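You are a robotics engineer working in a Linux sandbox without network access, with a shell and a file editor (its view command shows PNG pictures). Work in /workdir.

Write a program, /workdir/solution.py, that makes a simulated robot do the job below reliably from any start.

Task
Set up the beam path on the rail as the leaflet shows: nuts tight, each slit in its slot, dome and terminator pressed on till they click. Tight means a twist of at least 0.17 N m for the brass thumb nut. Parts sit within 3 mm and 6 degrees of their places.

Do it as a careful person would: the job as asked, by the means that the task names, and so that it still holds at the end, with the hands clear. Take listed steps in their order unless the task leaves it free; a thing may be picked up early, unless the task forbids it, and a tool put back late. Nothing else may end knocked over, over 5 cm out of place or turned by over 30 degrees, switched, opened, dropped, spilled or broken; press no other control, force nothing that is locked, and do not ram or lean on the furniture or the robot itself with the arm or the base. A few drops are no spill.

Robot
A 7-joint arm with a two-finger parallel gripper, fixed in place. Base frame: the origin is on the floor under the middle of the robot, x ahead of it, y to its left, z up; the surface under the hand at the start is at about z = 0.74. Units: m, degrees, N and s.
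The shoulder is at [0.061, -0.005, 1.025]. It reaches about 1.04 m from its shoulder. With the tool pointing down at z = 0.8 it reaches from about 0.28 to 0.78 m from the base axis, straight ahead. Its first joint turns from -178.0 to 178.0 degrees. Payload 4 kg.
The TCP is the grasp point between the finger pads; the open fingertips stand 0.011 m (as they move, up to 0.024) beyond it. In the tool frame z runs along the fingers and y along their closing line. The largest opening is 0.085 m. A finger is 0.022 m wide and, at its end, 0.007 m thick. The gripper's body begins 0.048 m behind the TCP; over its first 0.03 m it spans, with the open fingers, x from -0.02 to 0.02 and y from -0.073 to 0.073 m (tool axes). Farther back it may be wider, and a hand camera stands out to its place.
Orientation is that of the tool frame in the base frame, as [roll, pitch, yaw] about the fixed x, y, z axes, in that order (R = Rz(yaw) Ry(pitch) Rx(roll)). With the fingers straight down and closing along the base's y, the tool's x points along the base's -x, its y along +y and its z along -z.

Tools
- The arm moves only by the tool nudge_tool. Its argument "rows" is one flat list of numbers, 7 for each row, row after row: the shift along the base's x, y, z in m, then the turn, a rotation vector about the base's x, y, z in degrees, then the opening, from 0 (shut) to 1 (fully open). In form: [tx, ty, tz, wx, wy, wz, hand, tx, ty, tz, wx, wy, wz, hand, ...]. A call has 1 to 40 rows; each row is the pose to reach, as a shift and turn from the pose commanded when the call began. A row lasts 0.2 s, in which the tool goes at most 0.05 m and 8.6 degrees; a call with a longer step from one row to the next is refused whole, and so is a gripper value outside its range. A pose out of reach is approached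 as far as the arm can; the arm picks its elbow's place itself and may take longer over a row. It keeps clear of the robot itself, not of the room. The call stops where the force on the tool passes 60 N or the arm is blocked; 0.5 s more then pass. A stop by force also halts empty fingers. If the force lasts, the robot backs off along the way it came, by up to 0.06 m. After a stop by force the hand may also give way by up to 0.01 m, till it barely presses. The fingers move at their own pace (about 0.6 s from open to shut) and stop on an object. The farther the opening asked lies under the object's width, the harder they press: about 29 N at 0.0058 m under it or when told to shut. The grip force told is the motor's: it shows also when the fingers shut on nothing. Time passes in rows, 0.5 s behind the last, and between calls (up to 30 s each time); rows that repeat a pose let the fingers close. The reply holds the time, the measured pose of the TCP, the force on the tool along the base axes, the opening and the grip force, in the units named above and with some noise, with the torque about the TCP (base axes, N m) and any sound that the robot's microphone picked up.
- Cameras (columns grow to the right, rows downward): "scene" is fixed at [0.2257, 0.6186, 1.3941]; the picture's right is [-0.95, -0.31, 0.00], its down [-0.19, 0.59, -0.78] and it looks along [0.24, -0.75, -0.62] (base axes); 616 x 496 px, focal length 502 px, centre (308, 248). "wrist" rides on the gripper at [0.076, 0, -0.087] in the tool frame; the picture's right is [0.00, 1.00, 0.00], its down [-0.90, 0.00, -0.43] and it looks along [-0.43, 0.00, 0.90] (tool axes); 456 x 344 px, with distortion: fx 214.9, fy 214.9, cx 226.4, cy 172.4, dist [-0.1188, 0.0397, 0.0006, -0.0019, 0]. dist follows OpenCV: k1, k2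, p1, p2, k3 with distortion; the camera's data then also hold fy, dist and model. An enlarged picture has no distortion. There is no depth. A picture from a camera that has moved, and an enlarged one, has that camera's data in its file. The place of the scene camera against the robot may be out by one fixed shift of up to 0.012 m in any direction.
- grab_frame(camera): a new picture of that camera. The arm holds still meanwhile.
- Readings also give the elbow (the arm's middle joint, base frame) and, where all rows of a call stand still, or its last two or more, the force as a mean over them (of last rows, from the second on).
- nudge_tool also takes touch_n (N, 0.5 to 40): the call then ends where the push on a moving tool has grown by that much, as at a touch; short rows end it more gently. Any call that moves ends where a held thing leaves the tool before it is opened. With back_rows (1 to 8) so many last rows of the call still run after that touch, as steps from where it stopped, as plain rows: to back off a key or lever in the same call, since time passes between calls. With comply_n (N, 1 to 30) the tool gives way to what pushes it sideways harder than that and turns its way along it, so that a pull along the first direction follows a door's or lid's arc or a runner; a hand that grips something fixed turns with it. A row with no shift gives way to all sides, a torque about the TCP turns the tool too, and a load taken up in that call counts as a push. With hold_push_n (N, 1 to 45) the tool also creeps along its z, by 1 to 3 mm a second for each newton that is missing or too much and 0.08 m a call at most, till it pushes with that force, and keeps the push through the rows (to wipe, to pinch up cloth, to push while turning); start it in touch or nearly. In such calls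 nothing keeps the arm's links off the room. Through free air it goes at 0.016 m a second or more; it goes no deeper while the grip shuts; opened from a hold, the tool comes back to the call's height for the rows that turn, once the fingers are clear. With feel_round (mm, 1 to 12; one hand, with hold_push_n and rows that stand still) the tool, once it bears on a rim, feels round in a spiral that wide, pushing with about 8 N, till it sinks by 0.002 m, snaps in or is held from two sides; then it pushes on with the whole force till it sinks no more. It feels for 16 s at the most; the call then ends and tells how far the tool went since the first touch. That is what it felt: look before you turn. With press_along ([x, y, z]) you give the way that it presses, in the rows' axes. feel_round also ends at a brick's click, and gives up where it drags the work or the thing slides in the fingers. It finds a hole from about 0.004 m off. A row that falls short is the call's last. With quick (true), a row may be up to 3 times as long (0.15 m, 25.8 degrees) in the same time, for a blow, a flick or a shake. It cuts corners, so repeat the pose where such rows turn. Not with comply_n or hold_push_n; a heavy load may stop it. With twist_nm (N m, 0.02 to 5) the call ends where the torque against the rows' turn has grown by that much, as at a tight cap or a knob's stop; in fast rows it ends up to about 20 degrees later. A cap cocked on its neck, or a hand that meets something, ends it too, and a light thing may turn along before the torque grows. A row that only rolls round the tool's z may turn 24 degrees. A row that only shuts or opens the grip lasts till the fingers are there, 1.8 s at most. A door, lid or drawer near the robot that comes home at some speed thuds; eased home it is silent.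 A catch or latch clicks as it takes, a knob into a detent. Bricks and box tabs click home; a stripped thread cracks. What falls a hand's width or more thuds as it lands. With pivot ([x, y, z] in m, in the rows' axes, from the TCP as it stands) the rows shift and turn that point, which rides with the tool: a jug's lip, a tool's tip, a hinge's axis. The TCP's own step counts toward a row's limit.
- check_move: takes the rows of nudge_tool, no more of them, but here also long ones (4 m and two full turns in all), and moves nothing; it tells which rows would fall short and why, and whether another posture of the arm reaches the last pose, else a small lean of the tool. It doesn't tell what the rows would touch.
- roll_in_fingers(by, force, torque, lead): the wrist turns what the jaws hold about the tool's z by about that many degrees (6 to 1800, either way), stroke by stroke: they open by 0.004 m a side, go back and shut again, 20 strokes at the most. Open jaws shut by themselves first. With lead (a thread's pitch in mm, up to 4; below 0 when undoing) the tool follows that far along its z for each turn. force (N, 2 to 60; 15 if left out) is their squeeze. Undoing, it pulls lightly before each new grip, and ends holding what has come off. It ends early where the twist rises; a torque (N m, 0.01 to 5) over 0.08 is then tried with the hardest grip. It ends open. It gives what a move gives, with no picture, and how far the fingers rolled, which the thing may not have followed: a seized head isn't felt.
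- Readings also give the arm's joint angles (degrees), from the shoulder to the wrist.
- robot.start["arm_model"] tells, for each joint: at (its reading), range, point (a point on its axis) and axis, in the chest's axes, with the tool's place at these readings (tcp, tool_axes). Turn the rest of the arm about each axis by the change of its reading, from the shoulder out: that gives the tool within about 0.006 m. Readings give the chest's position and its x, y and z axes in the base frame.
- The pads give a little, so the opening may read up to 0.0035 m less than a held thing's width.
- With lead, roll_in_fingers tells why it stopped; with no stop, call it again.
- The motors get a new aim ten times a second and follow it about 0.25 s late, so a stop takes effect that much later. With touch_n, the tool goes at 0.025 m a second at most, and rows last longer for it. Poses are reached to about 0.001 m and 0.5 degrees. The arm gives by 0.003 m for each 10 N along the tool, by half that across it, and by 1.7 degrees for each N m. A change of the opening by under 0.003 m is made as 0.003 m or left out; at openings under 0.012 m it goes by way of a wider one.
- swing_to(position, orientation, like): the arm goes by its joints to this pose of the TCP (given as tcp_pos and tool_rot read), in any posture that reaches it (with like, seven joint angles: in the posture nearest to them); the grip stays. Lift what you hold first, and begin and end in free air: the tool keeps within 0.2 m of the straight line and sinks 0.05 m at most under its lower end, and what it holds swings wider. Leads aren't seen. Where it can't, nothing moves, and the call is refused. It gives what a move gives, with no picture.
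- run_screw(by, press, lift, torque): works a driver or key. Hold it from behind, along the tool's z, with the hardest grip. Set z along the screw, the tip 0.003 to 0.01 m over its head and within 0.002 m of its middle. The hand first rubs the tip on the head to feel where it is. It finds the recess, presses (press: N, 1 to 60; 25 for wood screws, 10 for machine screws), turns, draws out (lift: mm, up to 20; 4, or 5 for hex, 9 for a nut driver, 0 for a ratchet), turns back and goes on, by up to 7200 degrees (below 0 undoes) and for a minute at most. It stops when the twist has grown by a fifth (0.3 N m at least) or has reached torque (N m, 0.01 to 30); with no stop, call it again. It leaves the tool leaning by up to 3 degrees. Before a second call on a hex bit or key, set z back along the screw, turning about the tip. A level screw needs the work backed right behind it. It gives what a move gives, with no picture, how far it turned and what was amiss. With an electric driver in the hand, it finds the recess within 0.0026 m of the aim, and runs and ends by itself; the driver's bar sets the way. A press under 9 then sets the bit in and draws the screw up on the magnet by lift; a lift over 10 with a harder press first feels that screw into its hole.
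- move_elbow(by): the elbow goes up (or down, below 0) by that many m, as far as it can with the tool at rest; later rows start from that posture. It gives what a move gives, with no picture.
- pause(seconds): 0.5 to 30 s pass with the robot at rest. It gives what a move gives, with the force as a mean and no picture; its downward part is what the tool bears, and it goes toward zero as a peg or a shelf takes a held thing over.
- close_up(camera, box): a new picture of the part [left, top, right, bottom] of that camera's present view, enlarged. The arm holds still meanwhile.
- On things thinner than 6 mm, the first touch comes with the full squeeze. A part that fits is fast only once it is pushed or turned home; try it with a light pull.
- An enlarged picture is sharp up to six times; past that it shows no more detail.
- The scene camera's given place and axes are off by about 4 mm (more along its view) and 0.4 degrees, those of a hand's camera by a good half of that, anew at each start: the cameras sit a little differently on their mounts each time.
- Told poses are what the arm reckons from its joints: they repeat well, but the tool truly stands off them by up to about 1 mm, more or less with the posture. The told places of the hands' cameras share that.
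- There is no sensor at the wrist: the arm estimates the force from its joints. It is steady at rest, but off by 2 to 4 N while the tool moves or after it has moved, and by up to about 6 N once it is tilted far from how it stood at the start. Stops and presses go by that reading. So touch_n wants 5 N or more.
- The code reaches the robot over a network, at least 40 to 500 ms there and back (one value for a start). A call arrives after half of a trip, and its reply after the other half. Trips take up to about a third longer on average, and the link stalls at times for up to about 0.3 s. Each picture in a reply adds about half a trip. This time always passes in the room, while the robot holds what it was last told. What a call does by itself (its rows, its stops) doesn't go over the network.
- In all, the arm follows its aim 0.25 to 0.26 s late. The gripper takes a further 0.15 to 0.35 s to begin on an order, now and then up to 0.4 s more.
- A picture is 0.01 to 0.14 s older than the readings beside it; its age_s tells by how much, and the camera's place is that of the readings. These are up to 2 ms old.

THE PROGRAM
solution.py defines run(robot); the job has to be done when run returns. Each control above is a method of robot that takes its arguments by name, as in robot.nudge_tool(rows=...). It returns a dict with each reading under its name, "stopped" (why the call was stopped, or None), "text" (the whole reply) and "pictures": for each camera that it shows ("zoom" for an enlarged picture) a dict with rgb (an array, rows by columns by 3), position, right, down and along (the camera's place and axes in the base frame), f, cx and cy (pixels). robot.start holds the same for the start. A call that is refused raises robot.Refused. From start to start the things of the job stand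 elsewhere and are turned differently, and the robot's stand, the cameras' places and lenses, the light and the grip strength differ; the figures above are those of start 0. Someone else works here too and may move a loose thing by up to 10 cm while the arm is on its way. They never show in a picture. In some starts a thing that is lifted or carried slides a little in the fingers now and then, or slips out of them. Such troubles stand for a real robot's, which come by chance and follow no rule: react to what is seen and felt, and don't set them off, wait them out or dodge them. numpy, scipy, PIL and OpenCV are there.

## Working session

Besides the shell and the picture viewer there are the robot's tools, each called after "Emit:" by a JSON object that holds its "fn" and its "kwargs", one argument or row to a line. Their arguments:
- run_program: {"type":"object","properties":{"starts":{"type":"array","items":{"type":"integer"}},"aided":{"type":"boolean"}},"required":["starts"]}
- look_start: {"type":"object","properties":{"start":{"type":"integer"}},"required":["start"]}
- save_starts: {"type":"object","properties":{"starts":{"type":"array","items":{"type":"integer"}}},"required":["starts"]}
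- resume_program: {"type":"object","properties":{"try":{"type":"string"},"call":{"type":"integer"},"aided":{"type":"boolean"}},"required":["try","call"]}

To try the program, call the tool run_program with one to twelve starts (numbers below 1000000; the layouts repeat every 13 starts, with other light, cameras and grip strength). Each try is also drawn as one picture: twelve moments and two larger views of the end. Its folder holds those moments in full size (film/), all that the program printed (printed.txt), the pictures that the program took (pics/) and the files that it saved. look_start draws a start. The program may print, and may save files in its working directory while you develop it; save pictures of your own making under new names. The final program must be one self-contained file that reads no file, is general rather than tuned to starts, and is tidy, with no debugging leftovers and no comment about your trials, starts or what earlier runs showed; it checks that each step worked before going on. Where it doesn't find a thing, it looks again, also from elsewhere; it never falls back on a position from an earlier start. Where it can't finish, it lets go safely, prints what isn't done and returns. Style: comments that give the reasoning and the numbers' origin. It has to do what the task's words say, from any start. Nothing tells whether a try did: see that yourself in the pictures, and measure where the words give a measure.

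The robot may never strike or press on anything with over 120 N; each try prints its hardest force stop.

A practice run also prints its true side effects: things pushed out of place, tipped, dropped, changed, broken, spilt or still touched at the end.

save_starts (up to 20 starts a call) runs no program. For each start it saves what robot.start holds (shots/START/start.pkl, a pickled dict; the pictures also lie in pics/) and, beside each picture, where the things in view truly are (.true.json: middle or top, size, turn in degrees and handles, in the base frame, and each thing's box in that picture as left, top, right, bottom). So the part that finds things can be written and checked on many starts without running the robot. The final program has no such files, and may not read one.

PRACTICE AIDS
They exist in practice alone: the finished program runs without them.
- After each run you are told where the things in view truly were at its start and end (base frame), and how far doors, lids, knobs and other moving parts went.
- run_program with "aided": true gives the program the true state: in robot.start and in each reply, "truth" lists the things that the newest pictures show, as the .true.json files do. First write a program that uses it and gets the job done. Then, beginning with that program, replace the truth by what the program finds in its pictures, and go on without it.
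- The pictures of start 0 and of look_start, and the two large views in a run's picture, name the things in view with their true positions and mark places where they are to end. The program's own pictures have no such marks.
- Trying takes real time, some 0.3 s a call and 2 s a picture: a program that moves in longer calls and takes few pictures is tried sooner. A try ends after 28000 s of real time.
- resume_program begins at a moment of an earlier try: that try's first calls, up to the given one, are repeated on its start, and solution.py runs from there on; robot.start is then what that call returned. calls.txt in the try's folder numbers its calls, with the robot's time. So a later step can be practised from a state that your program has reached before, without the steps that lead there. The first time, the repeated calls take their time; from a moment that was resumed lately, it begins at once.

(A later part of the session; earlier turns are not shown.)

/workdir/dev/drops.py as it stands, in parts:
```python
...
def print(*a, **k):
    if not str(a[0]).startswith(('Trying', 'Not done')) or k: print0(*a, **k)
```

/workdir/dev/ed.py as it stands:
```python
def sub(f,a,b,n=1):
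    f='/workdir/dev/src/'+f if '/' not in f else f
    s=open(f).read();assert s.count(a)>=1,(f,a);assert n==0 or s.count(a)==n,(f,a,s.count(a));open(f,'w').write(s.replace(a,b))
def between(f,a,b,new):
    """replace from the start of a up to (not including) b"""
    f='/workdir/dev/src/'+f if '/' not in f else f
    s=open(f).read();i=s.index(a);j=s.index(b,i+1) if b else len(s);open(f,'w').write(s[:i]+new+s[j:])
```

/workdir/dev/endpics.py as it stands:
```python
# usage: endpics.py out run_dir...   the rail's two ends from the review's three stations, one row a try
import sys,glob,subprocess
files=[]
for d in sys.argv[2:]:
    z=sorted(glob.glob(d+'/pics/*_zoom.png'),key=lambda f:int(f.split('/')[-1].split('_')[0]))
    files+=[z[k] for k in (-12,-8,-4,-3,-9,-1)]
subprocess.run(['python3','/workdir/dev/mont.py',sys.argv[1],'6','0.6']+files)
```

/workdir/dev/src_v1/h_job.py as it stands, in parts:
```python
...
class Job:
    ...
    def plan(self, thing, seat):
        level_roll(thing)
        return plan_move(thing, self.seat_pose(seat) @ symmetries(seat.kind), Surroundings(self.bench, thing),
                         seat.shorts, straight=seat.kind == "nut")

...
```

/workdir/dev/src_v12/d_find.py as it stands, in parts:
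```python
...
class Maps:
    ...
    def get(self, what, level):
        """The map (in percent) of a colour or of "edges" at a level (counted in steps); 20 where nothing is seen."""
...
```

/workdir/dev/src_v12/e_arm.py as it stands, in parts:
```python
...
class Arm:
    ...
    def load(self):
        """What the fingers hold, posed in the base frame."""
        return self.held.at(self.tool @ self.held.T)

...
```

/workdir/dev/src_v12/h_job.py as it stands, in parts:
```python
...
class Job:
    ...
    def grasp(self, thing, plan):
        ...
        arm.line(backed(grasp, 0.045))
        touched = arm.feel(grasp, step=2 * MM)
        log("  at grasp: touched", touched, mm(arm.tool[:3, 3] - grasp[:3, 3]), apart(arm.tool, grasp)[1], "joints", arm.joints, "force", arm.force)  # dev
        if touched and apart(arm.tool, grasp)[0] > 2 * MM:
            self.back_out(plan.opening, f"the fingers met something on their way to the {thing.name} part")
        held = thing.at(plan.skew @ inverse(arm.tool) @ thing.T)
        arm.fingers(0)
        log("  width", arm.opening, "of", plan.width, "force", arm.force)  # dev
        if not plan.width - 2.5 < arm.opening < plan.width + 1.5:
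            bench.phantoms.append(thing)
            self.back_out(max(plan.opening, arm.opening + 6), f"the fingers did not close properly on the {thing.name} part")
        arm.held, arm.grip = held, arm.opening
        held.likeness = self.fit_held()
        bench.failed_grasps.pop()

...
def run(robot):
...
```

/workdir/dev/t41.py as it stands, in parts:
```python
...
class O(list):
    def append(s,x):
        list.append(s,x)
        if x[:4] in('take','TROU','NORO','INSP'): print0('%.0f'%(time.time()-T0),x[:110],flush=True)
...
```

View /workdir/pics/end42.png

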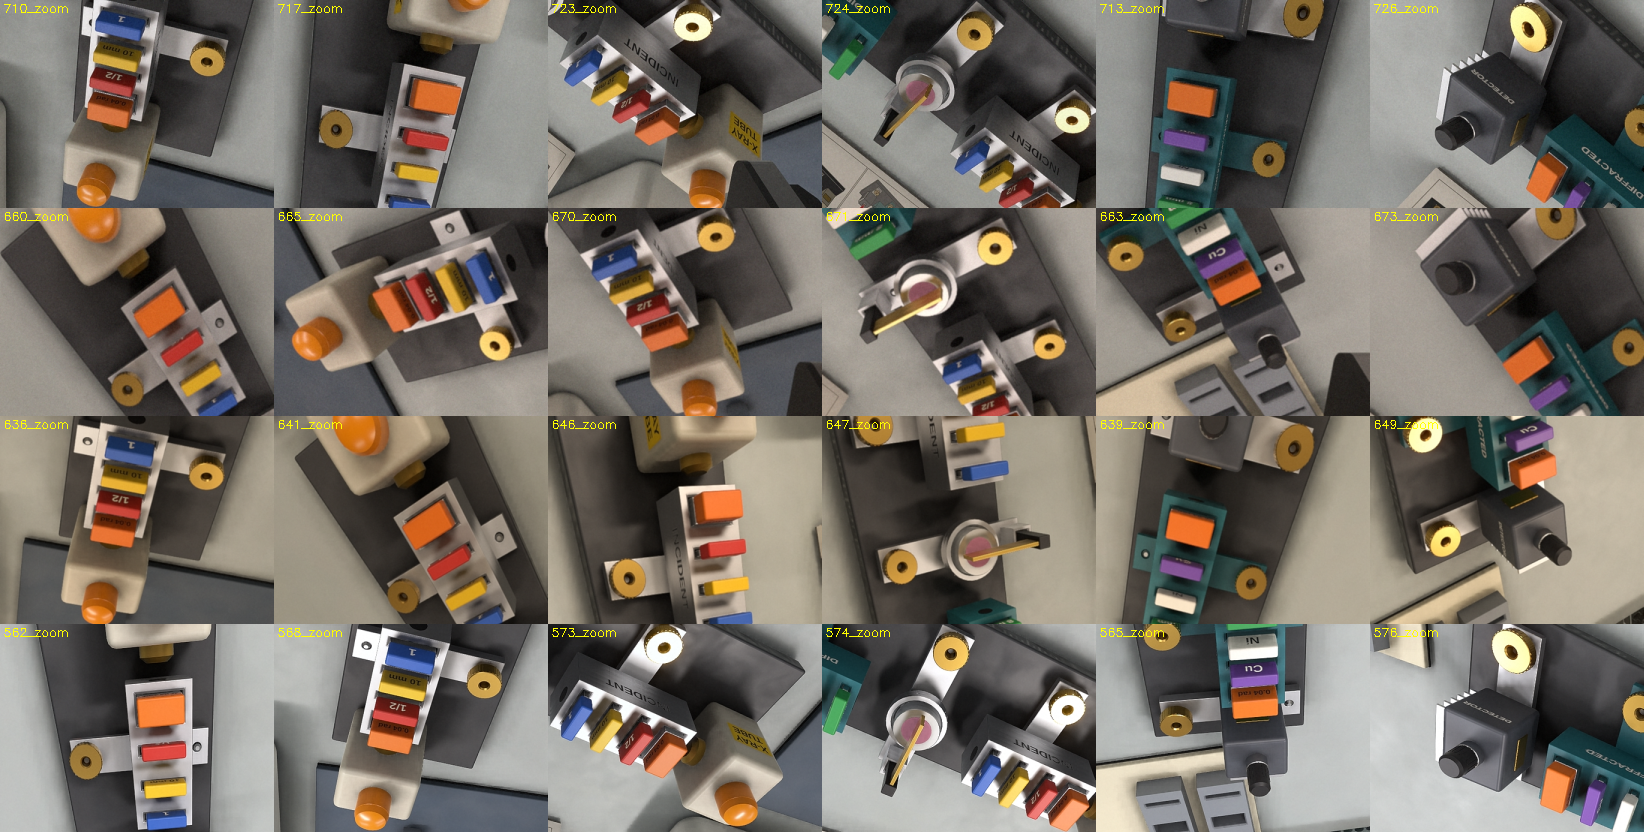

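```bash
cd /workdir && cat dev/mont.py && ls runs/042_start86 && python3 - <<'EOF'
import glob,json,numpy as np
z=sorted(glob.glob('/workdir/runs/042_start86/pics/*_zoom.json'),key=lambda f:int(f.split('/')[-1].split('_')[0]))
for f in z[-110:]:
    d=json.load(open(f));d=d.get('camera',d) if isinstance(d.get('camera'),dict) else d
    p,a=np.array(d['position']),np.array(d['along']);r,dn=np.array(d['right']),np.array(d['down'])
    ray=a+r*(228-d['cx'])/d['f']+dn*(172-d['cy'])/d['f'];q=p+ray*(0.755-p[2])/ray[2]
    print(f.split('/')[-1][:3],p.round(3),q[:2].round(3),round(d['f']))
EOF
```

```text
import sys,cv2,numpy as np
# usage: mont.py out cols scale files...
out,cols,sc=sys.argv[1],int(sys.argv[2]),float(sys.argv[3])
ims=[cv2.imread(f) for f in sys.argv[4:]]
ims=[cv2.resize(i,None,fx=sc,fy=sc,interpolation=cv2.INTER_CUBIC if sc>1 else cv2.INTER_AREA) for i in ims]
h=max(i.shape[0] for i in ims);w=max(i.shape[1] for i in ims)
rows=(len(ims)+cols-1)//cols
M=np.zeros((rows*h,cols*w,3),np.uint8)
for k,i in enumerate(ims):
    M[k//cols*h:k//cols*h+i.shape[0],k%cols*w:k%cols*w+i.shape[1]]=i
    cv2.putText(M,sys.argv[4+k].split('/')[-1][:-4],(k%cols*w+3,k//cols*h+12),0,0.4,(0,255,255),1)
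cv2.imwrite(out,M)
calls.txt
film
film.png
pics
printed.txt
solution.py
449 [ 0.696 -0.129  0.984] [ 0.693 -0.179] 826
450 [ 0.696 -0.13   0.984] [ 0.692 -0.171] 614
455 [ 0.697 -0.128  0.997] [ 0.693 -0.169] 695
459 [ 0.698 -0.449  0.956] [ 0.709 -0.452] 806
464 [ 0.726 -0.449  0.908] [ 0.707 -0.452] 811
468 [ 0.696 -0.201  0.996] [ 0.692 -0.175] 810
469 [ 0.696 -0.201  0.996] [ 0.692 -0.177] 343
471 [ 0.695 -0.2    0.983] [ 0.693 -0.175] 807
472 [ 0.695 -0.201  0.983] [ 0.692 -0.178] 604
477 [ 0.696 -0.201  0.999] [ 0.692 -0.18 ] 694
480 [ 0.702 -0.504  0.951] [ 0.67 -0.5 ] 799
484 [ 0.717 -0.508  0.898] [ 0.669 -0.499] 795
487 [ 0.696 -0.255  0.985] [ 0.693 -0.175] 795
488 [ 0.696 -0.255  0.985] [ 0.691 -0.19 ] 337
490 [ 0.694 -0.254  0.974] [ 0.695 -0.179] 797
491 [ 0.694 -0.254  0.974] [ 0.694 -0.192] 598
496 [ 0.694 -0.254  0.988] [ 0.694 -0.196] 679
500 [ 0.588 -0.315  0.938] [ 0.576 -0.337] 748
504 [ 0.577 -0.34   0.891] [ 0.577 -0.336] 737
511 [ 0.53  -0.139  0.813] [ 0.457 -0.27 ] 571
513 [ 0.527 -0.292  0.937] [ 0.459 -0.257] 767
517 [ 0.526 -0.293  0.883] [ 0.457 -0.255] 761
520 [ 0.698 -0.309  0.969] [ 0.692 -0.173] 764
521 [ 0.698 -0.309  0.969] [ 0.692 -0.204] 330
523 [ 0.695 -0.308  0.958] [ 0.695 -0.181] 767
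524 [ 0.695 -0.308  0.958] [ 0.694 -0.205] 571
530 [ 0.693 -0.308  0.972] [ 0.694 -0.213] 647
533 [ 0.593 -0.433  0.918] [ 0.519 -0.417] 1011
537 [ 0.592 -0.434  0.864] [ 0.519 -0.417] 959
541 [ 0.715 -0.028  0.922] [ 0.687 -0.142] 960
542 [ 0.715 -0.028  0.922] [ 0.692 -0.128] 278
544 [ 0.715 -0.03   0.91 ] [ 0.689 -0.136] 962
545 [ 0.714 -0.03   0.91 ] [ 0.691 -0.125] 592
550 [ 0.715 -0.03   0.949] [ 0.693 -0.118] 749
553 [ 0.552 -0.543  0.914] [ 0.516 -0.473] 1026
557 [ 0.552 -0.543  0.861] [ 0.516 -0.471] 962
561 [0.713 0.012 0.978] [0.665 0.172] 966
562 [0.713 0.012 0.978] [0.671 0.144] 274
564 [0.712 0.012 0.966] [0.666 0.163] 969
565 [0.712 0.012 0.966] [0.673 0.142] 605
571 [0.712 0.011 0.994] [0.678 0.124] 748
573 [0.715 0.217 0.949] [0.605 0.222] 578
577 [0.716 0.217 0.895] [0.6   0.222] 610
580 [ 0.818 -0.102  0.948] [ 0.645 -0.105] 611
581 [ 0.818 -0.102  0.948] [ 0.724 -0.105] 329
583 [ 0.817 -0.102  0.936] [ 0.656 -0.105] 611
584 [ 0.817 -0.102  0.936] [ 0.725 -0.104] 450
589 [ 0.818 -0.102  0.962] [ 0.69  -0.105] 544
592 [ 0.619 -0.514  0.918] [ 0.545 -0.519] 1235
601 [ 0.613 -0.378  1.096] [ 0.559 -0.419] 682
602 [ 0.613 -0.378  1.095] [ 0.425 -0.509] 666
603 [ 0.613 -0.378  1.095] [ 0.652 -0.536] 677
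604 [ 0.613 -0.378  1.095] [ 0.531 -0.67 ] 663
606 [ 0.449 -0.318  1.055] [ 0.493 -0.43 ] 681
607 [ 0.449 -0.319  1.055] [ 0.452 -0.586] 665
608 [ 0.449 -0.319  1.055] [ 0.646 -0.468] 676
609 [ 0.449 -0.319  1.055] [ 0.658 -0.686] 661
612 [ 0.396 -0.574  1.093] [ 0.54  -0.619] 680
613 [ 0.396 -0.574  1.093] [ 0.694 -0.523] 665
614 [ 0.396 -0.574  1.093] [ 0.443 -0.51 ] 676
615 [ 0.396 -0.574  1.093] [ 0.556 -0.39 ] 661
618 [ 0.618 -0.509  0.917] [ 0.546 -0.517] 1239
626 [ 0.612 -0.376  1.095] [ 0.557 -0.417] 680
627 [ 0.612 -0.376  1.096] [ 0.424 -0.507] 664
628 [ 0.612 -0.376  1.096] [ 0.651 -0.533] 676
629 [ 0.612 -0.376  1.096] [ 0.531 -0.668] 661
631 [ 0.448 -0.318  1.055] [ 0.493 -0.428] 680
632 [ 0.448 -0.318  1.055] [ 0.45  -0.582] 664
633 [ 0.448 -0.318  1.055] [ 0.645 -0.466] 676
634 [ 0.448 -0.318  1.055] [ 0.655 -0.683] 661
637 [ 0.394 -0.572  1.092] [ 0.538 -0.617] 679
638 [ 0.394 -0.572  1.092] [ 0.692 -0.522] 663
639 [ 0.394 -0.572  1.092] [ 0.441 -0.507] 675
640 [ 0.395 -0.572  1.092] [ 0.555 -0.387] 660
643 [ 0.617 -0.516  0.917] [ 0.544 -0.515] 1236
652 [ 0.612 -0.374  1.095] [ 0.557 -0.415] 680
653 [ 0.612 -0.374  1.095] [ 0.423 -0.505] 665
654 [ 0.612 -0.374  1.095] [ 0.65  -0.531] 676
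655 [ 0.612 -0.374  1.095] [ 0.529 -0.666] 661
657 [ 0.447 -0.315  1.054] [ 0.491 -0.425] 679
658 [ 0.447 -0.315  1.054] [ 0.45  -0.582] 663
659 [ 0.447 -0.315  1.054] [ 0.644 -0.463] 675
660 [ 0.447 -0.315  1.054] [ 0.657 -0.681] 660
664 [ 0.395 -0.57   1.093] [ 0.538 -0.615] 680
665 [ 0.395 -0.57   1.093] [ 0.692 -0.519] 663
666 [ 0.395 -0.57   1.093] [ 0.441 -0.505] 676
667 [ 0.395 -0.57   1.093] [ 0.555 -0.385] 661
669 [ 0.602 -0.54   0.921] [ 0.544 -0.514] 1233
673 [ 0.602 -0.542  0.866] [ 0.542 -0.516] 1136
679 [ 0.502 -0.308  0.909] [ 0.465 -0.261] 1203
681 [ 0.348 -0.379  0.812] [ 0.448 -0.27 ] 1262
685 [ 0.377 -0.353  0.774] [ 0.437 -0.283] 1167
690 [ 0.682 -0.268  0.992] [ 0.706 -0.31 ] 1170
691 [ 0.682 -0.268  0.991] [ 0.699 -0.302] 295
693 [ 0.682 -0.268  0.979] [ 0.705 -0.308] 1167
694 [ 0.682 -0.267  0.979] [ 0.702 -0.302] 703
703 [ 0.679 -0.265  1.016] [ 0.703 -0.302] 868
708 [ 0.76  -0.307  1.   ] [ 0.667 -0.284] 847
710 [ 0.634 -0.254  1.121] [0.681 0.07 ] 971
711 [ 0.634 -0.254  1.121] [ 0.683 -0.057] 825
712 [ 0.634 -0.254  1.121] [ 0.684 -0.185] 698
713 [ 0.634 -0.254  1.121] [ 0.674 -0.232] 658
717 [0.603 0.037 1.116] [0.696 0.02 ] 656
718 [0.603 0.037 1.116] [ 0.692 -0.088] 758
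719 [0.603 0.037 1.116] [ 0.693 -0.216] 892
720 [0.603 0.037 1.116] [ 0.695 -0.32 ] 1015
723 [ 0.454 -0.165  1.071] [0.709 0.067] 884
724 [ 0.454 -0.165  1.071] [ 0.71  -0.063] 810
725 [ 0.454 -0.165  1.071] [ 0.713 -0.195] 760
726 [ 0.454 -0.165  1.071] [ 0.716 -0.298] 744
```

```bash
cd /workdir && ls runs/042_start86/pics | grep png | awk -F_ '($1>=592&&$1<=597)||($1>=618&&$1<=623)||($1>=643&&$1<=648)||($1>=669&&$1<=674)' | sed 's#^#runs/042_start86/pics/#' > /tmp/l.txt; cat /tmp/l.txt | tr '\n' ' '; python3 dev/mont.py pics/m.png 3 1 $(grep zoom /tmp/l.txt) runs/042_start86/pics/679_zoom.png
```

```text
runs/042_start86/pics/592_zoom.png runs/042_start86/pics/618_zoom.png runs/042_start86/pics/643_zoom.png runs/042_start86/pics/669_zoom.png runs/042_start86/pics/673_zoom.png 
```

View /workdir/pics/m.png

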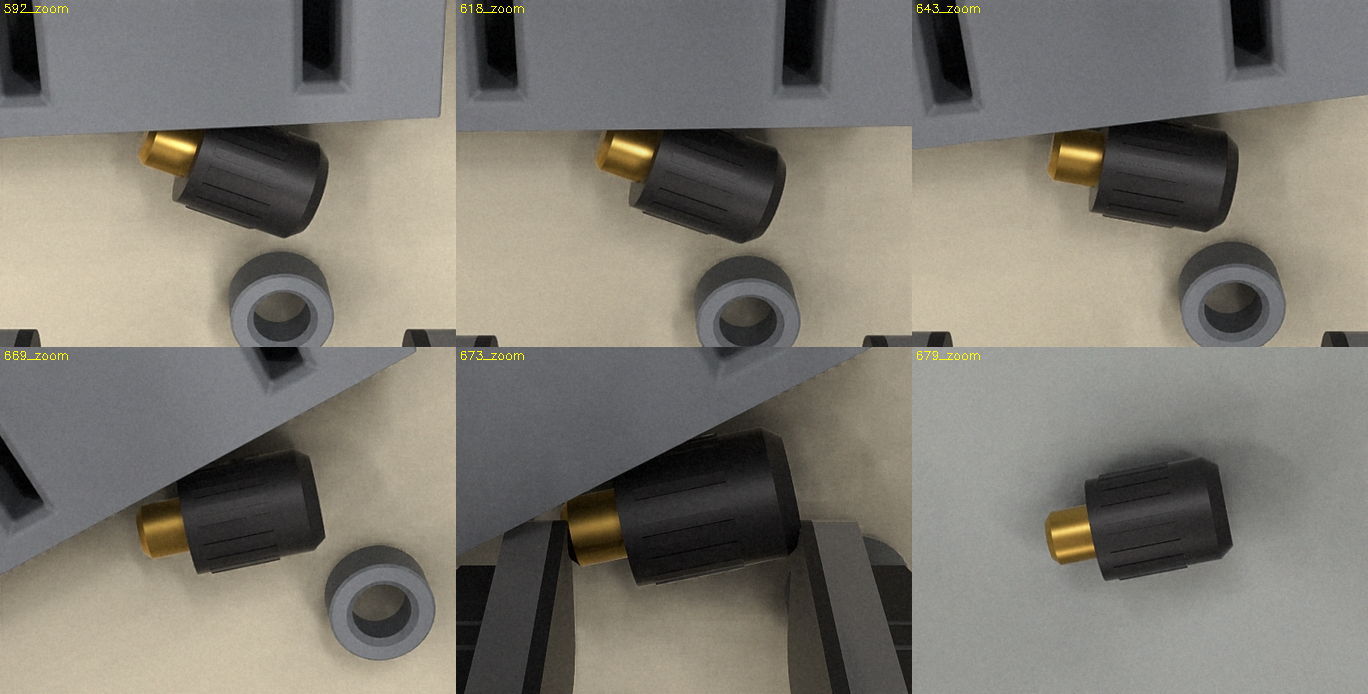

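```bash
cd /workdir && for r in runs/*; do s=${r##*start}; if [ $((s%13)) = 8 ]; then echo "== $r"; grep -i terminator $r/printed.txt; [ -f $r/log.txt ] && awk '/STATE terminator/{f=1} f' $r/log.txt | grep "take\|width\|TROUBLE\|at grasp\|held" | cut -c1-170 | head -14; fi; done; sed -n 535,575p runs/042_start86/calls.txt | tr '\n' ';'
```

```text
== runs/006_start8
== runs/022_start8
== runs/023_start8
== runs/024_start8
== runs/026_start34
[571 3755s] take terminator cost 11.7 lean in part 90 lean 2 tip [ 3.  -4.  12.9] 25.8 37.8
[576 3771s]   at grasp: touched False [ 0.7  0.6 -0.4] 0.215 joints [-45.1  71.1   3.1  32.9  -0.6  75.4  45.1] force [ 0.4 -0.6  1.4]
[577 3773s]   width 27.2 of 25.8 force [ 1.1 -0.4  0.9]
[578 3774s]   held terminator support 0.41 0.45  change in tool [-0.5  0.9 -0.6] [0.2 0.  0.2]
[591 3838s] take terminator cost 7.12 lean in part 45 lean 44 tip [-2.5  0.  11.9] 15.2 27.2
[595 3854s]   at grasp: touched False [-0.2  0.6 -0.5] 0.318 joints [-53.7  55.1  10.5  98.6 -60.1  63.3 -26.8] force [-0.4  0.   1.2]
[596 3856s]   width 14.8 of 15.2 force [-0.9  0.   1.6]
[597 3858s]   held terminator support 0.54 0.54  change in tool [0.3 1.2 0.1] [-0.1 -0.1  0.5]
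[601 3882s]   held terminator support 0.72 0.72  change in tool [ 0.3  0.1 -0.1] [0.1 0.2 0.3]
[604 3889s]   held terminator support 0.71 0.72  change in tool [-0.2  0.3 -0.6] [ 0.  -0.   0.3]
== runs/033_start60
Trying again: the fingers did not close properly on the terminator part.
Trying again: the fingers did not close properly on the terminator part.
[528 2480s] take terminator cost 11.7 lean in part 90 lean 2 tip [ 3.  -4.  12.9] 25.8 37.8
[533 2491s]   at grasp: touched False [-0.9  0.4 -1. ] 0.498 joints [-47.9  71.9  -7.   31.8   8.6  76.4  42.1] force [-0.6 -0.8  0.9]
[534 2492s]   width 27.3 of 25.8 force [-0.5 -1.   0.3]
[536 2495s] TROUBLE the fingers did not close properly on the terminator part
[553 2526s] take terminator cost 13.6 lean in part 90 lean 2 tip [ 3.  -4.  12.9] 25.8 37.8
[558 2544s]   at grasp: touched False [ 0.4  0.1 -0.2] 0.331 joints [-46.   70.6   1.5  34.   -0.1  74.7  46.4] force [0.  0.3 0.1]
[559 2545s]   width 0 of 25.8 force [1.  0.4 0.3]
[561 2547s] TROUBLE the fingers did not close properly on the terminator part
[578 2576s] take terminator cost 10.9 lean in part 60 lean 32 tip [-3.3 -0.9 10.8] 15.2 21.2
[582 2588s]   at grasp: touched False [ 0.8  0.1 -0.2] 0.251 joints [-60.6  67.4   9.6  50.9 -38.4  81.4 -22.3] force [ 0.2  0.2 -0.2]
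[583 2589s]   width 14.3 of 15.2 force [ 0.3  0.  -0.1]
[584 2590s]   held terminator support 0.68 0.68  change in tool [ 0.4 -0.2 -0. ] [ 0.1 -0.3 -0.1]
[588 2603s]   held terminator support 0.76 0.76  change in tool [0.3 0.1 0.1] [-0.   0.2  0. ]
[591 2606s]   held terminator support 0.68 0.69  change in tool [ 0.1 -0.7  0.2] [ 0.2  0.1 -0.2]
== runs/034_start47
== runs/038_start73
Trying again: the terminator part has shifted.
== runs/042_start86
Trying again: the fingers did not close properly on the terminator part.
Trying again: the fingers did not close properly on the terminator part.
Trying again: the fingers did not close properly on the terminator part.
535 1596.4 s nudge_tool;536 1596.5 s close_up;537 1597.7 s nudge_tool;538 1602.9 s nudge_tool;539 1604.1 s nudge_tool;540 1605.3 s nudge_tool;541 1607.2 s nudge_tool;542 1608.1 s nudge_tool;543 1610.9 s nudge_tool;544 1611.0 s close_up;545 1611.2 s close_up;546 1611.3 s close_up;547 1611.5 s close_up;548 1614.8 s nudge_tool;549 1614.9 s close_up;550 1615.1 s close_up;551 1615.2 s close_up;552 1615.4 s close_up;553 1622.5 s nudge_tool;554 1626.5 s nudge_tool;555 1626.6 s close_up;556 1626.8 s close_up;557 1626.9 s close_up;558 1627.1 s close_up;559 1641.0 s nudge_tool;560 1642.3 s nudge_tool;561 1642.4 s close_up;562 1643.5 s nudge_tool;563 1648.7 s nudge_tool;564 1650.1 s nudge_tool;565 1651.3 s nudge_tool;566 1653.2 s nudge_tool;567 1654.0 s nudge_tool;568 1656.8 s nudge_tool;569 1656.9 s close_up;570 1657.1 s close_up;571 1657.2 s close_up;572 1657.4 s close_up;573 1660.7 s nudge_tool;574 1660.8 s close_up;575 1661.0 s close_up;
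```

```bash
cd /workdir && python3 - <<'EOF'
exec(open('/workdir/dev/ed.py').read())
sub('h_job.py','''        if not plan.width - 2.5 < arm.opening < plan.width + 1.5:
''','''        widest = plan.width + (3 if plan.skew[0, 1] else 1.5)       # a part that stays skewed is held across its corners
        if not plan.width - 2.5 < arm.opening < widest:
''')
EOF
python3 dev/build.py final && python3 - <<'EOF'
import runpy
m=runpy.run_path('/workdir/solution.py')
print([bool(m['flat_pose'](0,0,0,s)[0,1]) for s in (0,-0,12,-12,32)])
EOF
rm -rf dev/src_v13; cp -r dev/src dev/src_v13; md5sum solution.py; diff runs/042_start86/solution.py solution.py
```

```text
unused: ['run', 'slit_shape']
2689 lines
[False, False, True, True, True]
b4025a7fa9122e621a062bb805397346  solution.py
2347c2347,2348
<         if not plan.width - 2.5 < arm.opening < plan.width + 1.5:
---
>         widest = plan.width + (3 if plan.skew[0, 1] else 1.5)       # a part that stays skewed is held across its corners
>         if not plan.width - 2.5 < arm.opening < widest:
```

Emit:
{"fn": "run_program", "kwargs": {
  "starts": [99,92,94,96]
}}

```text
start 99: the program ran to its end; ended at 1868 s after 614 calls; force stops 0; side effects: none; picture: runs/043_start99/film.png
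truly, at the start (base frame, m): alignment rail middle [0.677, -0.108, 0.788], turned -89.0 degrees; silver slit holder middle [0.524, 0.276, 0.772], turned -90.0 degrees; sample stage middle [0.533, 0.173, 0.762], turned -90.0 degrees; teal slit holder middle [0.674, 0.275, 0.772], turned -90.0 degrees; strip detector middle [0.674, 0.171, 0.783], turned -90.0 degrees; brass scatter screen middle [0.617, 0.224, 0.774], turned -90.0 degrees; orange foil cassette middle [0.579, -0.337, 0.755], turned 156.0 degrees; red divergence slit middle [0.638, -0.372, 0.771], turned 87.0 degrees; yellow beam mask middle [0.496, -0.527, 0.771], turned -100.0 degrees; blue guard slit middle [0.743, -0.442, 0.763], turned 71.0 degrees; green receiving slit middle [0.591, -0.601, 0.744], turned -90.0 degrees; white beta filter middle [0.709, -0.45, 0.763], turned 179.0 degrees; purple attenuator middle [0.672, -0.498, 0.763], turned 167.0 degrees; orange foil cassette middle [0.577, -0.45, 0.774], turned -90.0 degrees; pink powder mount middle [0.52, -0.415, 0.755], turned -90.0 degrees; brass thumb nut middle [0.454, -0.378, 0.755], turned 90.0 degrees
truly, at the end (base frame, m): alignment rail middle [0.677, -0.108, 0.788], turned -89.0 degrees; silver slit holder middle [0.679, -0.006, 0.784], turned -89.0 degrees; sample stage middle [0.689, -0.102, 0.774], turned -90.0 degrees; teal slit holder middle [0.68, -0.2, 0.784], turned -89.0 degrees; strip detector middle [0.682, -0.292, 0.795], turned -89.0 degrees; brass scatter screen middle [0.714, -0.102, 0.794], turned -90.0 degrees; orange foil cassette middle [0.696, -0.234, 0.803], turned -89.0 degrees; red divergence slit middle [0.694, 0.003, 0.803], turned 91.0 degrees; yellow beam mask middle [0.694, -0.02, 0.803],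 turned -89.0 degrees; blue guard slit middle [0.694, -0.044, 0.803], turned 90.0 degrees; green receiving slit middle [0.695, -0.161, 0.803], turned -89.0 degrees; white beta filter middle [0.696, -0.185, 0.803], turned 91.0 degrees; purple attenuator middle [0.696, -0.209, 0.803], turned 91.0 degrees; orange foil cassette middle [0.694, 0.028, 0.803], turned -90.0 degrees; pink powder mount middle [0.695, -0.102, 0.791], turned -16.0 degrees; brass thumb nut middle [0.636, -0.103, 0.775], turned -151.0 degrees
Trying again: the fingers did not close properly on the nut part.
Trying again: the terminator part has shifted.
The beam path is set up.

start 92: the program ran to its end; ended at 1898 s after 616 calls; force stops 0; side effects: none; picture: runs/043_start92/film.png
truly, at the start (base frame, m): alignment rail middle [0.457, 0.513, 0.788], turned -41.0 degrees; silver slit holder middle [0.085, 0.665, 0.772], turned -45.0 degrees; sample stage middle [0.164, 0.598, 0.762], turned -45.0 degrees; teal slit holder middle [0.187, 0.811, 0.772], turned -143.0 degrees; strip detector middle [0.264, 0.697, 0.783], turned -45.0 degrees; brass scatter screen middle [0.187, 0.694, 0.774], turned -45.0 degrees; orange foil cassette middle [0.675, 0.306, 0.748], turned 107.0 degrees; red divergence slit middle [0.743, 0.264, 0.763], turned -10.0 degrees; yellow beam mask middle [0.655, 0.117, 0.771], turned -157.0 degrees; blue guard slit middle [0.564, 0.245, 0.771], turned -154.0 degrees; green receiving slit middle [0.748, 0.113, 0.744], turned 70.0 degrees; white beta filter middle [0.702, 0.231, 0.76], turned 45.0 degrees; purple attenuator middle [0.648, 0.168, 0.774], turned -45.0 degrees; orange foil cassette middle [0.707, 0.299, 0.763], turned -42.0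 degrees; pink powder mount middle [0.486, 0.253, 0.747], turned -72.0 degrees; brass thumb nut middle [0.481, 0.182, 0.749], turned 78.0 degrees
truly, at the end (base frame, m): alignment rail middle [0.457, 0.513, 0.788], turned -41.0 degrees; silver slit holder middle [0.381, 0.583, 0.784], turned -41.0 degrees; sample stage middle [0.46, 0.525, 0.774], turned -41.0 degrees; teal slit holder middle [0.527, 0.455, 0.784], turned -41.0 degrees; strip detector middle [0.596, 0.394, 0.795], turned -41.0 degrees; brass scatter screen middle [0.476, 0.543, 0.794], turned -41.0 degrees; orange foil cassette middle [0.562, 0.444, 0.803], turned -41.0 degrees; red divergence slit middle [0.385, 0.601, 0.803], turned 139.0 degrees; yellow beam mask middle [0.403, 0.585, 0.803], turned -41.0 degrees; blue guard slit middle [0.42, 0.57, 0.803], turned -41.0 degrees; green receiving slit middle [0.509, 0.492, 0.803], turned 139.0 degrees; white beta filter middle [0.526, 0.477, 0.803], turned 139.0 degrees; purple attenuator middle [0.544, 0.461, 0.803], turned -40.0 degrees; orange foil cassette middle [0.366, 0.617, 0.803], turned -42.0 degrees; pink powder mount middle [0.464, 0.529, 0.791], turned 17.0 degrees; brass thumb nut middle [0.499, 0.422, 0.775], turned -31.0 degrees
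Trying again: the detector part can't be put in as it is held.
The beam path is set up.

start 94: the program ran to its end; ended at 1947 s after 673 calls; force stops 0; side effects: none; picture: runs/043_start94/film.png
truly, at the start (base frame, m): alignment rail middle [0.56, -0.165, 0.788], turned -88.0 degrees; silver slit holder middle [0.445, 0.219, 0.772], turned -93.0 degrees; sample stage middle [0.448, 0.116, 0.762], turned -93.0 degrees; teal slit holder middle [0.595, 0.21, 0.772], turned -93.0 degrees; strip detector middle [0.588, 0.106, 0.783], turned -93.0 degrees; brass scatter screen middle [0.534, 0.162, 0.774], turned -93.0 degrees; orange foil cassette middle [0.533, -0.5, 0.774], turned -90.0 degrees; red divergence slit middle [0.641, -0.467, 0.763], turned -22.0 degrees; yellow beam mask middle [0.326, -0.503, 0.763], turned -170.0 degrees; blue guard slit middle [0.625, -0.519, 0.763], turned -164.0 degrees; green receiving slit middle [0.37, -0.407, 0.763], turned -71.0 degrees; white beta filter middle [0.526, -0.401, 0.758], turned 92.0 degrees; purple attenuator middle [0.477, -0.54, 0.774], turned -90.0 degrees; orange foil cassette middle [0.588, -0.507, 0.763], turned -102.0 degrees; pink powder mount middle [0.45, -0.363, 0.747], turned -122.0 degrees; brass thumb nut middle [0.371, -0.445, 0.755], turned 90.0 degrees
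truly, at the end (base frame, m): alignment rail middle [0.56, -0.165, 0.788], turned -88.0 degrees; silver slit holder middle [0.559, -0.062, 0.784], turned -88.0 degrees; sample stage middle [0.572, -0.159, 0.774], turned -88.0 degrees; teal slit holder middle [0.566, -0.256, 0.784], turned -88.0 degrees; strip detector middle [0.569, -0.349, 0.795], turned -88.0 degrees; brass scatter screen middle [0.596, -0.157, 0.794], turned -88.0 degrees; orange foil cassette middle [0.573, -0.027, 0.803], turned -89.0 degrees; red divergence slit middle [0.574, -0.053, 0.803], turned -88.0 degrees; yellow beam mask middle [0.575, -0.076, 0.803], turned 93.0 degrees; blue guard slit middle [0.576, -0.1, 0.803], turned 92.0 degrees; green receiving slit middle [0.58, -0.217, 0.803], turned -88.0 degrees; white beta filter middle [0.581, -0.241, 0.803], turned -88.0 degrees; purple attenuator middle [0.582, -0.264, 0.803], turned -88.0 degrees; orange foil cassette middle [0.582, -0.289, 0.803], turned -88.0 degrees; pink powder mount middle [0.577, -0.159, 0.791], turned -131.0 degrees; brass thumb nut middle [0.526, -0.347, 0.775], turned 171.0 degrees
Trying again: the nut part slipped out of the fingers.
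Trying again: the white part has shifted.
The beam path is set up.

start 96: the program ran to its end; ended at 1753 s after 601 calls; force stops 0; side effects: none; picture: runs/043_start96/film.png
truly, at the start (base frame, m): alignment rail middle [0.533, -0.197, 0.788], turned 146.0 degrees; silver slit holder middle [0.431, 0.207, 0.772], turned -88.0 degrees; sample stage middle [0.475, 0.063, 0.761], turned 168.0 degrees; teal slit holder middle [0.581, 0.213, 0.772], turned -88.0 degrees; strip detector middle [0.585, 0.109, 0.783], turned -88.0 degrees; brass scatter screen middle [0.526, 0.159, 0.774], turned -88.0 degrees; orange foil cassette middle [0.527, -0.425, 0.771], turned 72.0 degrees; red divergence slit middle [0.586, -0.463, 0.763], turned -18.0 degrees; yellow beam mask middle [0.487, -0.632, 0.763], turned -67.0 degrees; blue guard slit middle [0.483, -0.423, 0.771], turned 117.0 degrees; green receiving slit middle [0.477, -0.58, 0.774], turned -90.0 degrees; white beta filter middle [0.622, -0.528, 0.763], turned -106.0 degrees; purple attenuator middle [0.477, -0.54, 0.774], turned -90.0 degrees; orange foil cassette middle [0.477, -0.5, 0.774], turned -90.0 degrees; pink powder mount middle [0.42, -0.465, 0.755], turned -90.0 degrees; brass thumb nut middle [0.424, -0.629, 0.749], turned -141.0 degrees
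truly, at the end (base frame, m): alignment rail middle [0.533, -0.197, 0.788], turned 146.0 degrees; silver slit holder middle [0.617, -0.257, 0.784], turned 146.0 degrees; sample stage middle [0.532, -0.21, 0.774], turned 145.0 degrees; teal slit holder middle [0.457, -0.148, 0.784], turned 146.0 degrees; strip detector middle [0.38, -0.096, 0.795], turned 146.0 degrees; brass scatter screen middle [0.518, -0.23, 0.794], turned 145.0 degrees; orange foil cassette middle [0.636, -0.289, 0.803], turned 144.0 degrees; red divergence slit middle [0.615, -0.275, 0.803], turned -34.0 degrees; yellow beam mask middle [0.596, -0.261, 0.803], turned -34.0 degrees; blue guard slit middle [0.577, -0.248, 0.803], turned 146.0 degrees; green receiving slit middle [0.48, -0.182, 0.803], turned -34.0 degrees; white beta filter middle [0.46, -0.169, 0.803], turned -33.0 degrees; purple attenuator middle [0.441, -0.155, 0.803], turned -34.0 degrees; orange foil cassette middle [0.42, -0.141, 0.803], turned -34.0 degrees; pink powder mount middle [0.528, -0.214, 0.791], turned 130.0 degrees; brass thumb nut middle [0.407, -0.062, 0.775], turned -38.0 degrees
Trying again: the stage part is not as it was.
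The beam path is set up.
```

```bash
cd /workdir && python3 dev/endpics.py pics/end43.png runs/043_start99 runs/043_start92 runs/043_start94 runs/043_start96 && ls -la pics/end43.png
```

```text
-rw-r--r-- 1 agent agent 2016051 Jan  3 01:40 pics/end43.png
```

View /workdir/pics/end43.png

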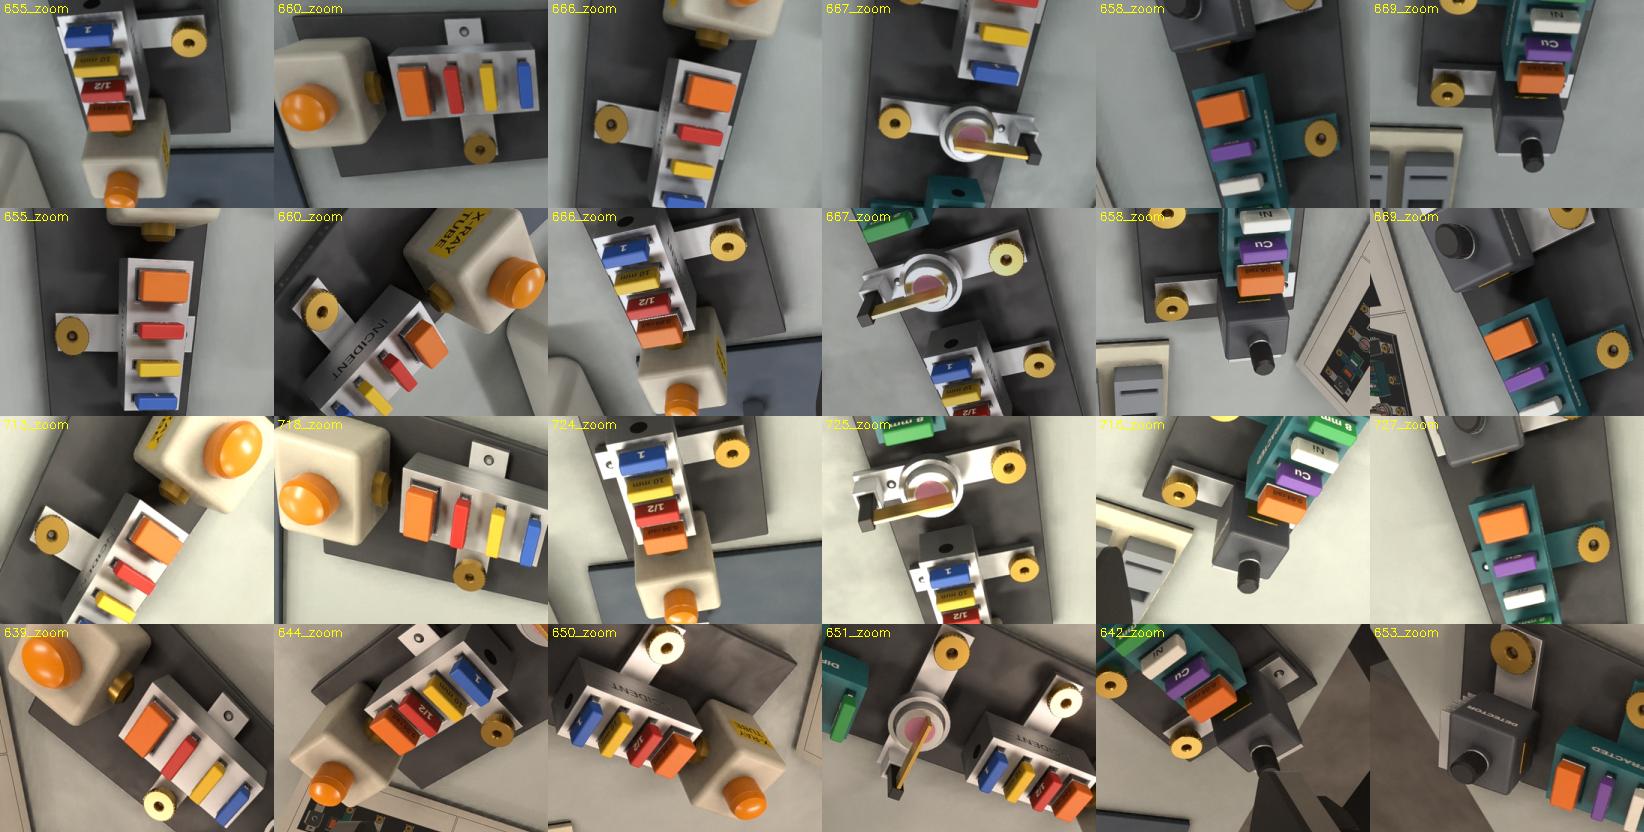

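Emit:
{"fn": "run_program", "kwargs": {
  "starts": [95,97,98,90]
}}

```text
start 95: the program ran to its end; ended at 1984 s after 646 calls; force stops 0; side effects: none; picture: runs/044_start95/film.png
truly, at the start (base frame, m): alignment rail middle [0.597, -0.056, 0.788], turned -91.0 degrees; silver slit holder middle [0.497, 0.316, 0.772], turned -91.0 degrees; sample stage middle [0.505, 0.213, 0.762], turned -91.0 degrees; teal slit holder middle [0.647, 0.314, 0.772], turned -91.0 degrees; strip detector middle [0.646, 0.21, 0.783], turned -91.0 degrees; brass scatter screen middle [0.589, 0.263, 0.774], turned -91.0 degrees; orange foil cassette middle [0.583, -0.4, 0.774], turned -90.0 degrees; red divergence slit middle [0.628, -0.364, 0.763], turned -124.0 degrees; yellow beam mask middle [0.516, -0.514, 0.771], turned -149.0 degrees; blue guard slit middle [0.684, -0.37, 0.763], turned -53.0 degrees; green receiving slit middle [0.487, -0.559, 0.755], turned 34.0 degrees; white beta filter middle [0.658, -0.443, 0.763], turned 164.0 degrees; purple attenuator middle [0.527, -0.44, 0.774], turned -90.0 degrees; orange foil cassette middle [0.602, -0.298, 0.755], turned -91.0 degrees; pink powder mount middle [0.489, -0.189, 0.747], turned 69.0 degrees; brass thumb nut middle [0.384, -0.322, 0.751], turned -168.0 degrees
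truly, at the end (base frame, m): alignment rail middle [0.597, -0.056, 0.788], turned -91.0 degrees; silver slit holder middle [0.602, 0.047, 0.784], turned -91.0 degrees; sample stage middle [0.609, -0.05, 0.774], turned -91.0 degrees; teal slit holder middle [0.599, -0.147, 0.784], turned -91.0 degrees; strip detector middle [0.598, -0.24, 0.795], turned -91.0 degrees; brass scatter screen middle [0.634, -0.05, 0.794], turned -91.0 degrees; orange foil cassette middle [0.617, 0.08, 0.803], turned -90.0 degrees; red divergence slit middle [0.617, 0.055, 0.803], turned -91.0 degrees; yellow beam mask middle [0.616, 0.031, 0.803], turned -91.0 degrees; blue guard slit middle [0.616, 0.008, 0.803], turned 90.0 degrees; green receiving slit middle [0.614, -0.108, 0.803], turned 89.0 degrees; white beta filter middle [0.614, -0.133, 0.803], turned 89.0 degrees; purple attenuator middle [0.614, -0.155, 0.803], turned -91.0 degrees; orange foil cassette middle [0.614, -0.181, 0.803], turned -91.0 degrees; pink powder mount middle [0.616, -0.05, 0.791], turned 103.0 degrees; brass thumb nut middle [0.555, -0.236, 0.775], turned 106.0 degrees
Trying again: the nut part slipped out of the fingers.
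The beam path is set up.

start 97: the program ran to its end; ended at 2184 s after 669 calls; force stops 0; side effects: none; picture: runs/044_start97/film.png
truly, at the start (base frame, m): alignment rail middle [0.554, -0.159, 0.788], turned -88.0 degrees; silver slit holder middle [0.43, 0.21, 0.772], turned -90.0 degrees; sample stage middle [0.439, -0.03, 0.754], turned -3.0 degrees; teal slit holder middle [0.58, 0.21, 0.772], turned -90.0 degrees; strip detector middle [0.58, 0.106, 0.783], turned -90.0 degrees; brass scatter screen middle [0.523, 0.158, 0.774], turned -90.0 degrees; orange foil cassette middle [0.61, -0.475, 0.763], turned -19.0 degrees; red divergence slit middle [0.533, -0.54, 0.774], turned -90.0 degrees; yellow beam mask middle [0.396, -0.555, 0.771], turned 155.0 degrees; blue guard slit middle [0.533, -0.46, 0.774], turned -90.0 degrees; green receiving slit middle [0.543, -0.603, 0.771], turned 89.0 degrees; white beta filter middle [0.619, -0.524, 0.763], turned -154.0 degrees; purple attenuator middle [0.479, -0.375, 0.744], turned -79.0 degrees; orange foil cassette middle [0.582, -0.541, 0.763], turned -17.0 degrees; pink powder mount middle [0.42, -0.465, 0.755], turned -90.0 degrees; brass thumb nut middle [0.342, -0.427, 0.755], turned -76.0 degrees
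truly, at the end (base frame, m): alignment rail middle [0.555, -0.159, 0.788], turned -88.0 degrees; silver slit holder middle [0.554, -0.056, 0.784], turned -88.0 degrees; sample stage middle [0.566, -0.152, 0.774], turned -88.0 degrees; teal slit holder middle [0.561, -0.25, 0.784], turned -88.0 degrees; strip detector middle [0.564, -0.343, 0.795], turned -88.0 degrees; brass scatter screen middle [0.591, -0.152, 0.794], turned -88.0 degrees; orange foil cassette middle [0.567, -0.022, 0.803], turned 92.0 degrees; red divergence slit middle [0.569, -0.047, 0.803], turned -88.0 degrees; yellow beam mask middle [0.569, -0.07, 0.803], turned 93.0 degrees; blue guard slit middle [0.571, -0.094, 0.803], turned -88.0 degrees; green receiving slit middle [0.574, -0.21, 0.803], turned 92.0 degrees; white beta filter middle [0.575, -0.234, 0.803], turned -89.0 degrees; purple attenuator middle [0.576, -0.258, 0.803], turned 92.0 degrees; orange foil cassette middle [0.578, -0.282, 0.803], turned -88.0 degrees; pink powder mount middle [0.572, -0.152, 0.791], turned 20.0 degrees; brass thumb nut middle [0.514, -0.155, 0.775], turned -39.0 degrees
Trying again: the fingers did not close properly on the purple part.
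Trying again: the fingers did not close properly on the purple part.
Trying again: the fingers did not close properly on the purple part.
The beam path is set up.

start 98: the program ran to its end; ended at 1769 s after 625 calls; force stops 0; side effects: none; picture: runs/044_start98/film.png
truly, at the start (base frame, m): alignment rail middle [0.449, 0.438, 0.788], turned -41.0 degrees; silver slit holder middle [0.077, 0.606, 0.772], turned -47.0 degrees; sample stage middle [0.153, 0.537, 0.762], turned -47.0 degrees; teal slit holder middle [0.187, 0.708, 0.772], turned -47.0 degrees; strip detector middle [0.257, 0.632, 0.783], turned -47.0 degrees; brass scatter screen middle [0.18, 0.631, 0.774], turned -47.0 degrees; orange foil cassette middle [0.548, 0.198, 0.755], turned -136.0 degrees; red divergence slit middle [0.733, 0.231, 0.763], turned -52.0 degrees; yellow beam mask middle [0.763, 0.056, 0.744], turned -48.0 degrees; blue guard slit middle [0.631, 0.193, 0.774], turned -45.0 degrees; green receiving slit middle [0.589, -0.022, 0.771], turned -52.0 degrees; white beta filter middle [0.685, 0.228, 0.763], turned 157.0 degrees; purple attenuator middle [0.624, 0.12, 0.773], turned 122.0 degrees; orange foil cassette middle [0.722, 0.275, 0.763], turned 106.0 degrees; pink powder mount middle [0.555, 0.11, 0.755], turned -45.0 degrees; brass thumb nut middle [0.502, 0.132, 0.749], turned 85.0 degrees
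truly, at the end (base frame, m): alignment rail middle [0.449, 0.438, 0.788], turned -41.0 degrees; silver slit holder middle [0.373, 0.507, 0.784], turned -41.0 degrees; sample stage middle [0.452, 0.451, 0.774], turned -40.0 degrees; teal slit holder middle [0.52, 0.381, 0.784], turned -41.0 degrees; strip detector middle [0.591, 0.321, 0.795], turned -40.0 degrees; brass scatter screen middle [0.468, 0.47, 0.794], turned -40.0 degrees; orange foil cassette middle [0.556, 0.371, 0.803], turned 139.0 degrees; red divergence slit middle [0.376, 0.524, 0.803], turned 139.0 degrees; yellow beam mask middle [0.393, 0.508, 0.803], turned 139.0 degrees; blue guard slit middle [0.412, 0.494, 0.803], turned 139.0 degrees; green receiving slit middle [0.501, 0.418, 0.803], turned -41.0 degrees; white beta filter middle [0.519, 0.402, 0.803], turned 139.0 degrees; purple attenuator middle [0.537, 0.387, 0.803], turned 139.0 degrees; orange foil cassette middle [0.357, 0.541, 0.803], turned 139.0 degrees; pink powder mount middle [0.456, 0.455, 0.791], turned 35.0 degrees; brass thumb nut middle [0.56, 0.29, 0.775], turned 86.0 degrees
Trying again: the nut part slipped out of the fingers.
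Trying again: the blue part slipped out of the fingers.
The beam path is set up.

start 90: the program ran to its end; ended at 1915 s after 609 calls; force stops 0; side effects: none; picture: runs/044_start90/film.png
truly, at the start (base frame, m): alignment rail middle [0.429, -0.159, 0.788], turned -86.0 degrees; silver slit holder middle [0.338, 0.215, 0.772], turned -91.0 degrees; sample stage middle [0.345, 0.112, 0.762], turned -91.0 degrees; teal slit holder middle [0.488, 0.213, 0.772], turned -91.0 degrees; strip detector middle [0.486, 0.109, 0.783], turned -91.0 degrees; brass scatter screen middle [0.43, 0.162, 0.774], turned -91.0 degrees; orange foil cassette middle [0.497, -0.484, 0.748], turned 173.0 degrees; red divergence slit middle [0.509, -0.43, 0.744], turned -45.0 degrees; yellow beam mask middle [0.336, -0.616, 0.771], turned 12.0 degrees; blue guard slit middle [0.521, -0.551, 0.763], turned 63.0 degrees; green receiving slit middle [0.402, -0.614, 0.771], turned -37.0 degrees; white beta filter middle [0.405, -0.521, 0.771], turned 174.0 degrees; purple attenuator middle [0.537, -0.488, 0.744], turned -91.0 degrees; orange foil cassette middle [0.483, -0.457, 0.763], turned -80.0 degrees; pink powder mount middle [0.324, -0.444, 0.755], turned 15.0 degrees; brass thumb nut middle [0.271, -0.445, 0.755], turned 90.0 degrees
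truly, at the end (base frame, m): alignment rail middle [0.429, -0.159, 0.788], turned -86.0 degrees; silver slit holder middle [0.424, -0.056, 0.784], turned -86.0 degrees; sample stage middle [0.44, -0.153, 0.774], turned -86.0 degrees; teal slit holder middle [0.438, -0.25, 0.784], turned -86.0 degrees; strip detector middle [0.444, -0.343, 0.795], turned -86.0 degrees; brass scatter screen middle [0.465, -0.151, 0.794], turned -86.0 degrees; orange foil cassette middle [0.455, -0.282, 0.803], turned -86.0 degrees; red divergence slit middle [0.438, -0.047, 0.803], turned 94.0 degrees; yellow beam mask middle [0.44, -0.07, 0.803], turned -86.0 degrees; blue guard slit middle [0.442, -0.094, 0.803], turned 94.0 degrees; green receiving slit middle [0.45, -0.21, 0.803], turned -86.0 degrees; white beta filter middle [0.452, -0.234, 0.803], turned 93.0 degrees; purple attenuator middle [0.453, -0.257, 0.803], turned -86.0 degrees; orange foil cassette middle [0.437, -0.022, 0.803], turned -86.0 degrees; pink powder mount middle [0.446, -0.151, 0.791], turned 90.0 degrees; brass thumb nut middle [0.381, -0.06, 0.775], turned -172.0 degrees
The beam path is set up.
```

```bash
cd /workdir && python3 dev/endpics.py pics/end44.png runs/044_start95 runs/044_start97 runs/044_start98 runs/044_start90 && python3 - <<'EOF'
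import glob,json,numpy as np,subprocess
z=sorted(glob.glob('/workdir/runs/044_start97/pics/*_zoom.json'),key=lambda f:int(f.split('/')[-1].split('_')[0]))
import cv2
out=[]
for f in z:
    d=json.load(open(f));im=cv2.imread(f[:-4]+'png').astype(int)[90:260,130:330]
    purple=((im[...,0]>im[...,1]+35)&(im[...,2]>im[...,1]+15)).mean()
    if purple>0.04 and d['position'][2]<0.96: out.append(f[:-4]+'png');print(f.split('/')[-1],np.round(d['position'],3))
subprocess.run(['python3','/workdir/dev/mont.py','/workdir/pics/m.png','4','0.8']+out[:12])
EOF
```

```text
484_zoom.json [ 0.456 -0.467  0.902]
511_zoom.json [ 0.473 -0.476  0.902]
537_zoom.json [ 0.487 -0.48   0.902]
562_zoom.json [ 0.509 -0.482  0.901]
573_zoom.json [ 0.439 -0.298  0.894]
577_zoom.json [ 0.204 -0.435  0.825]
```

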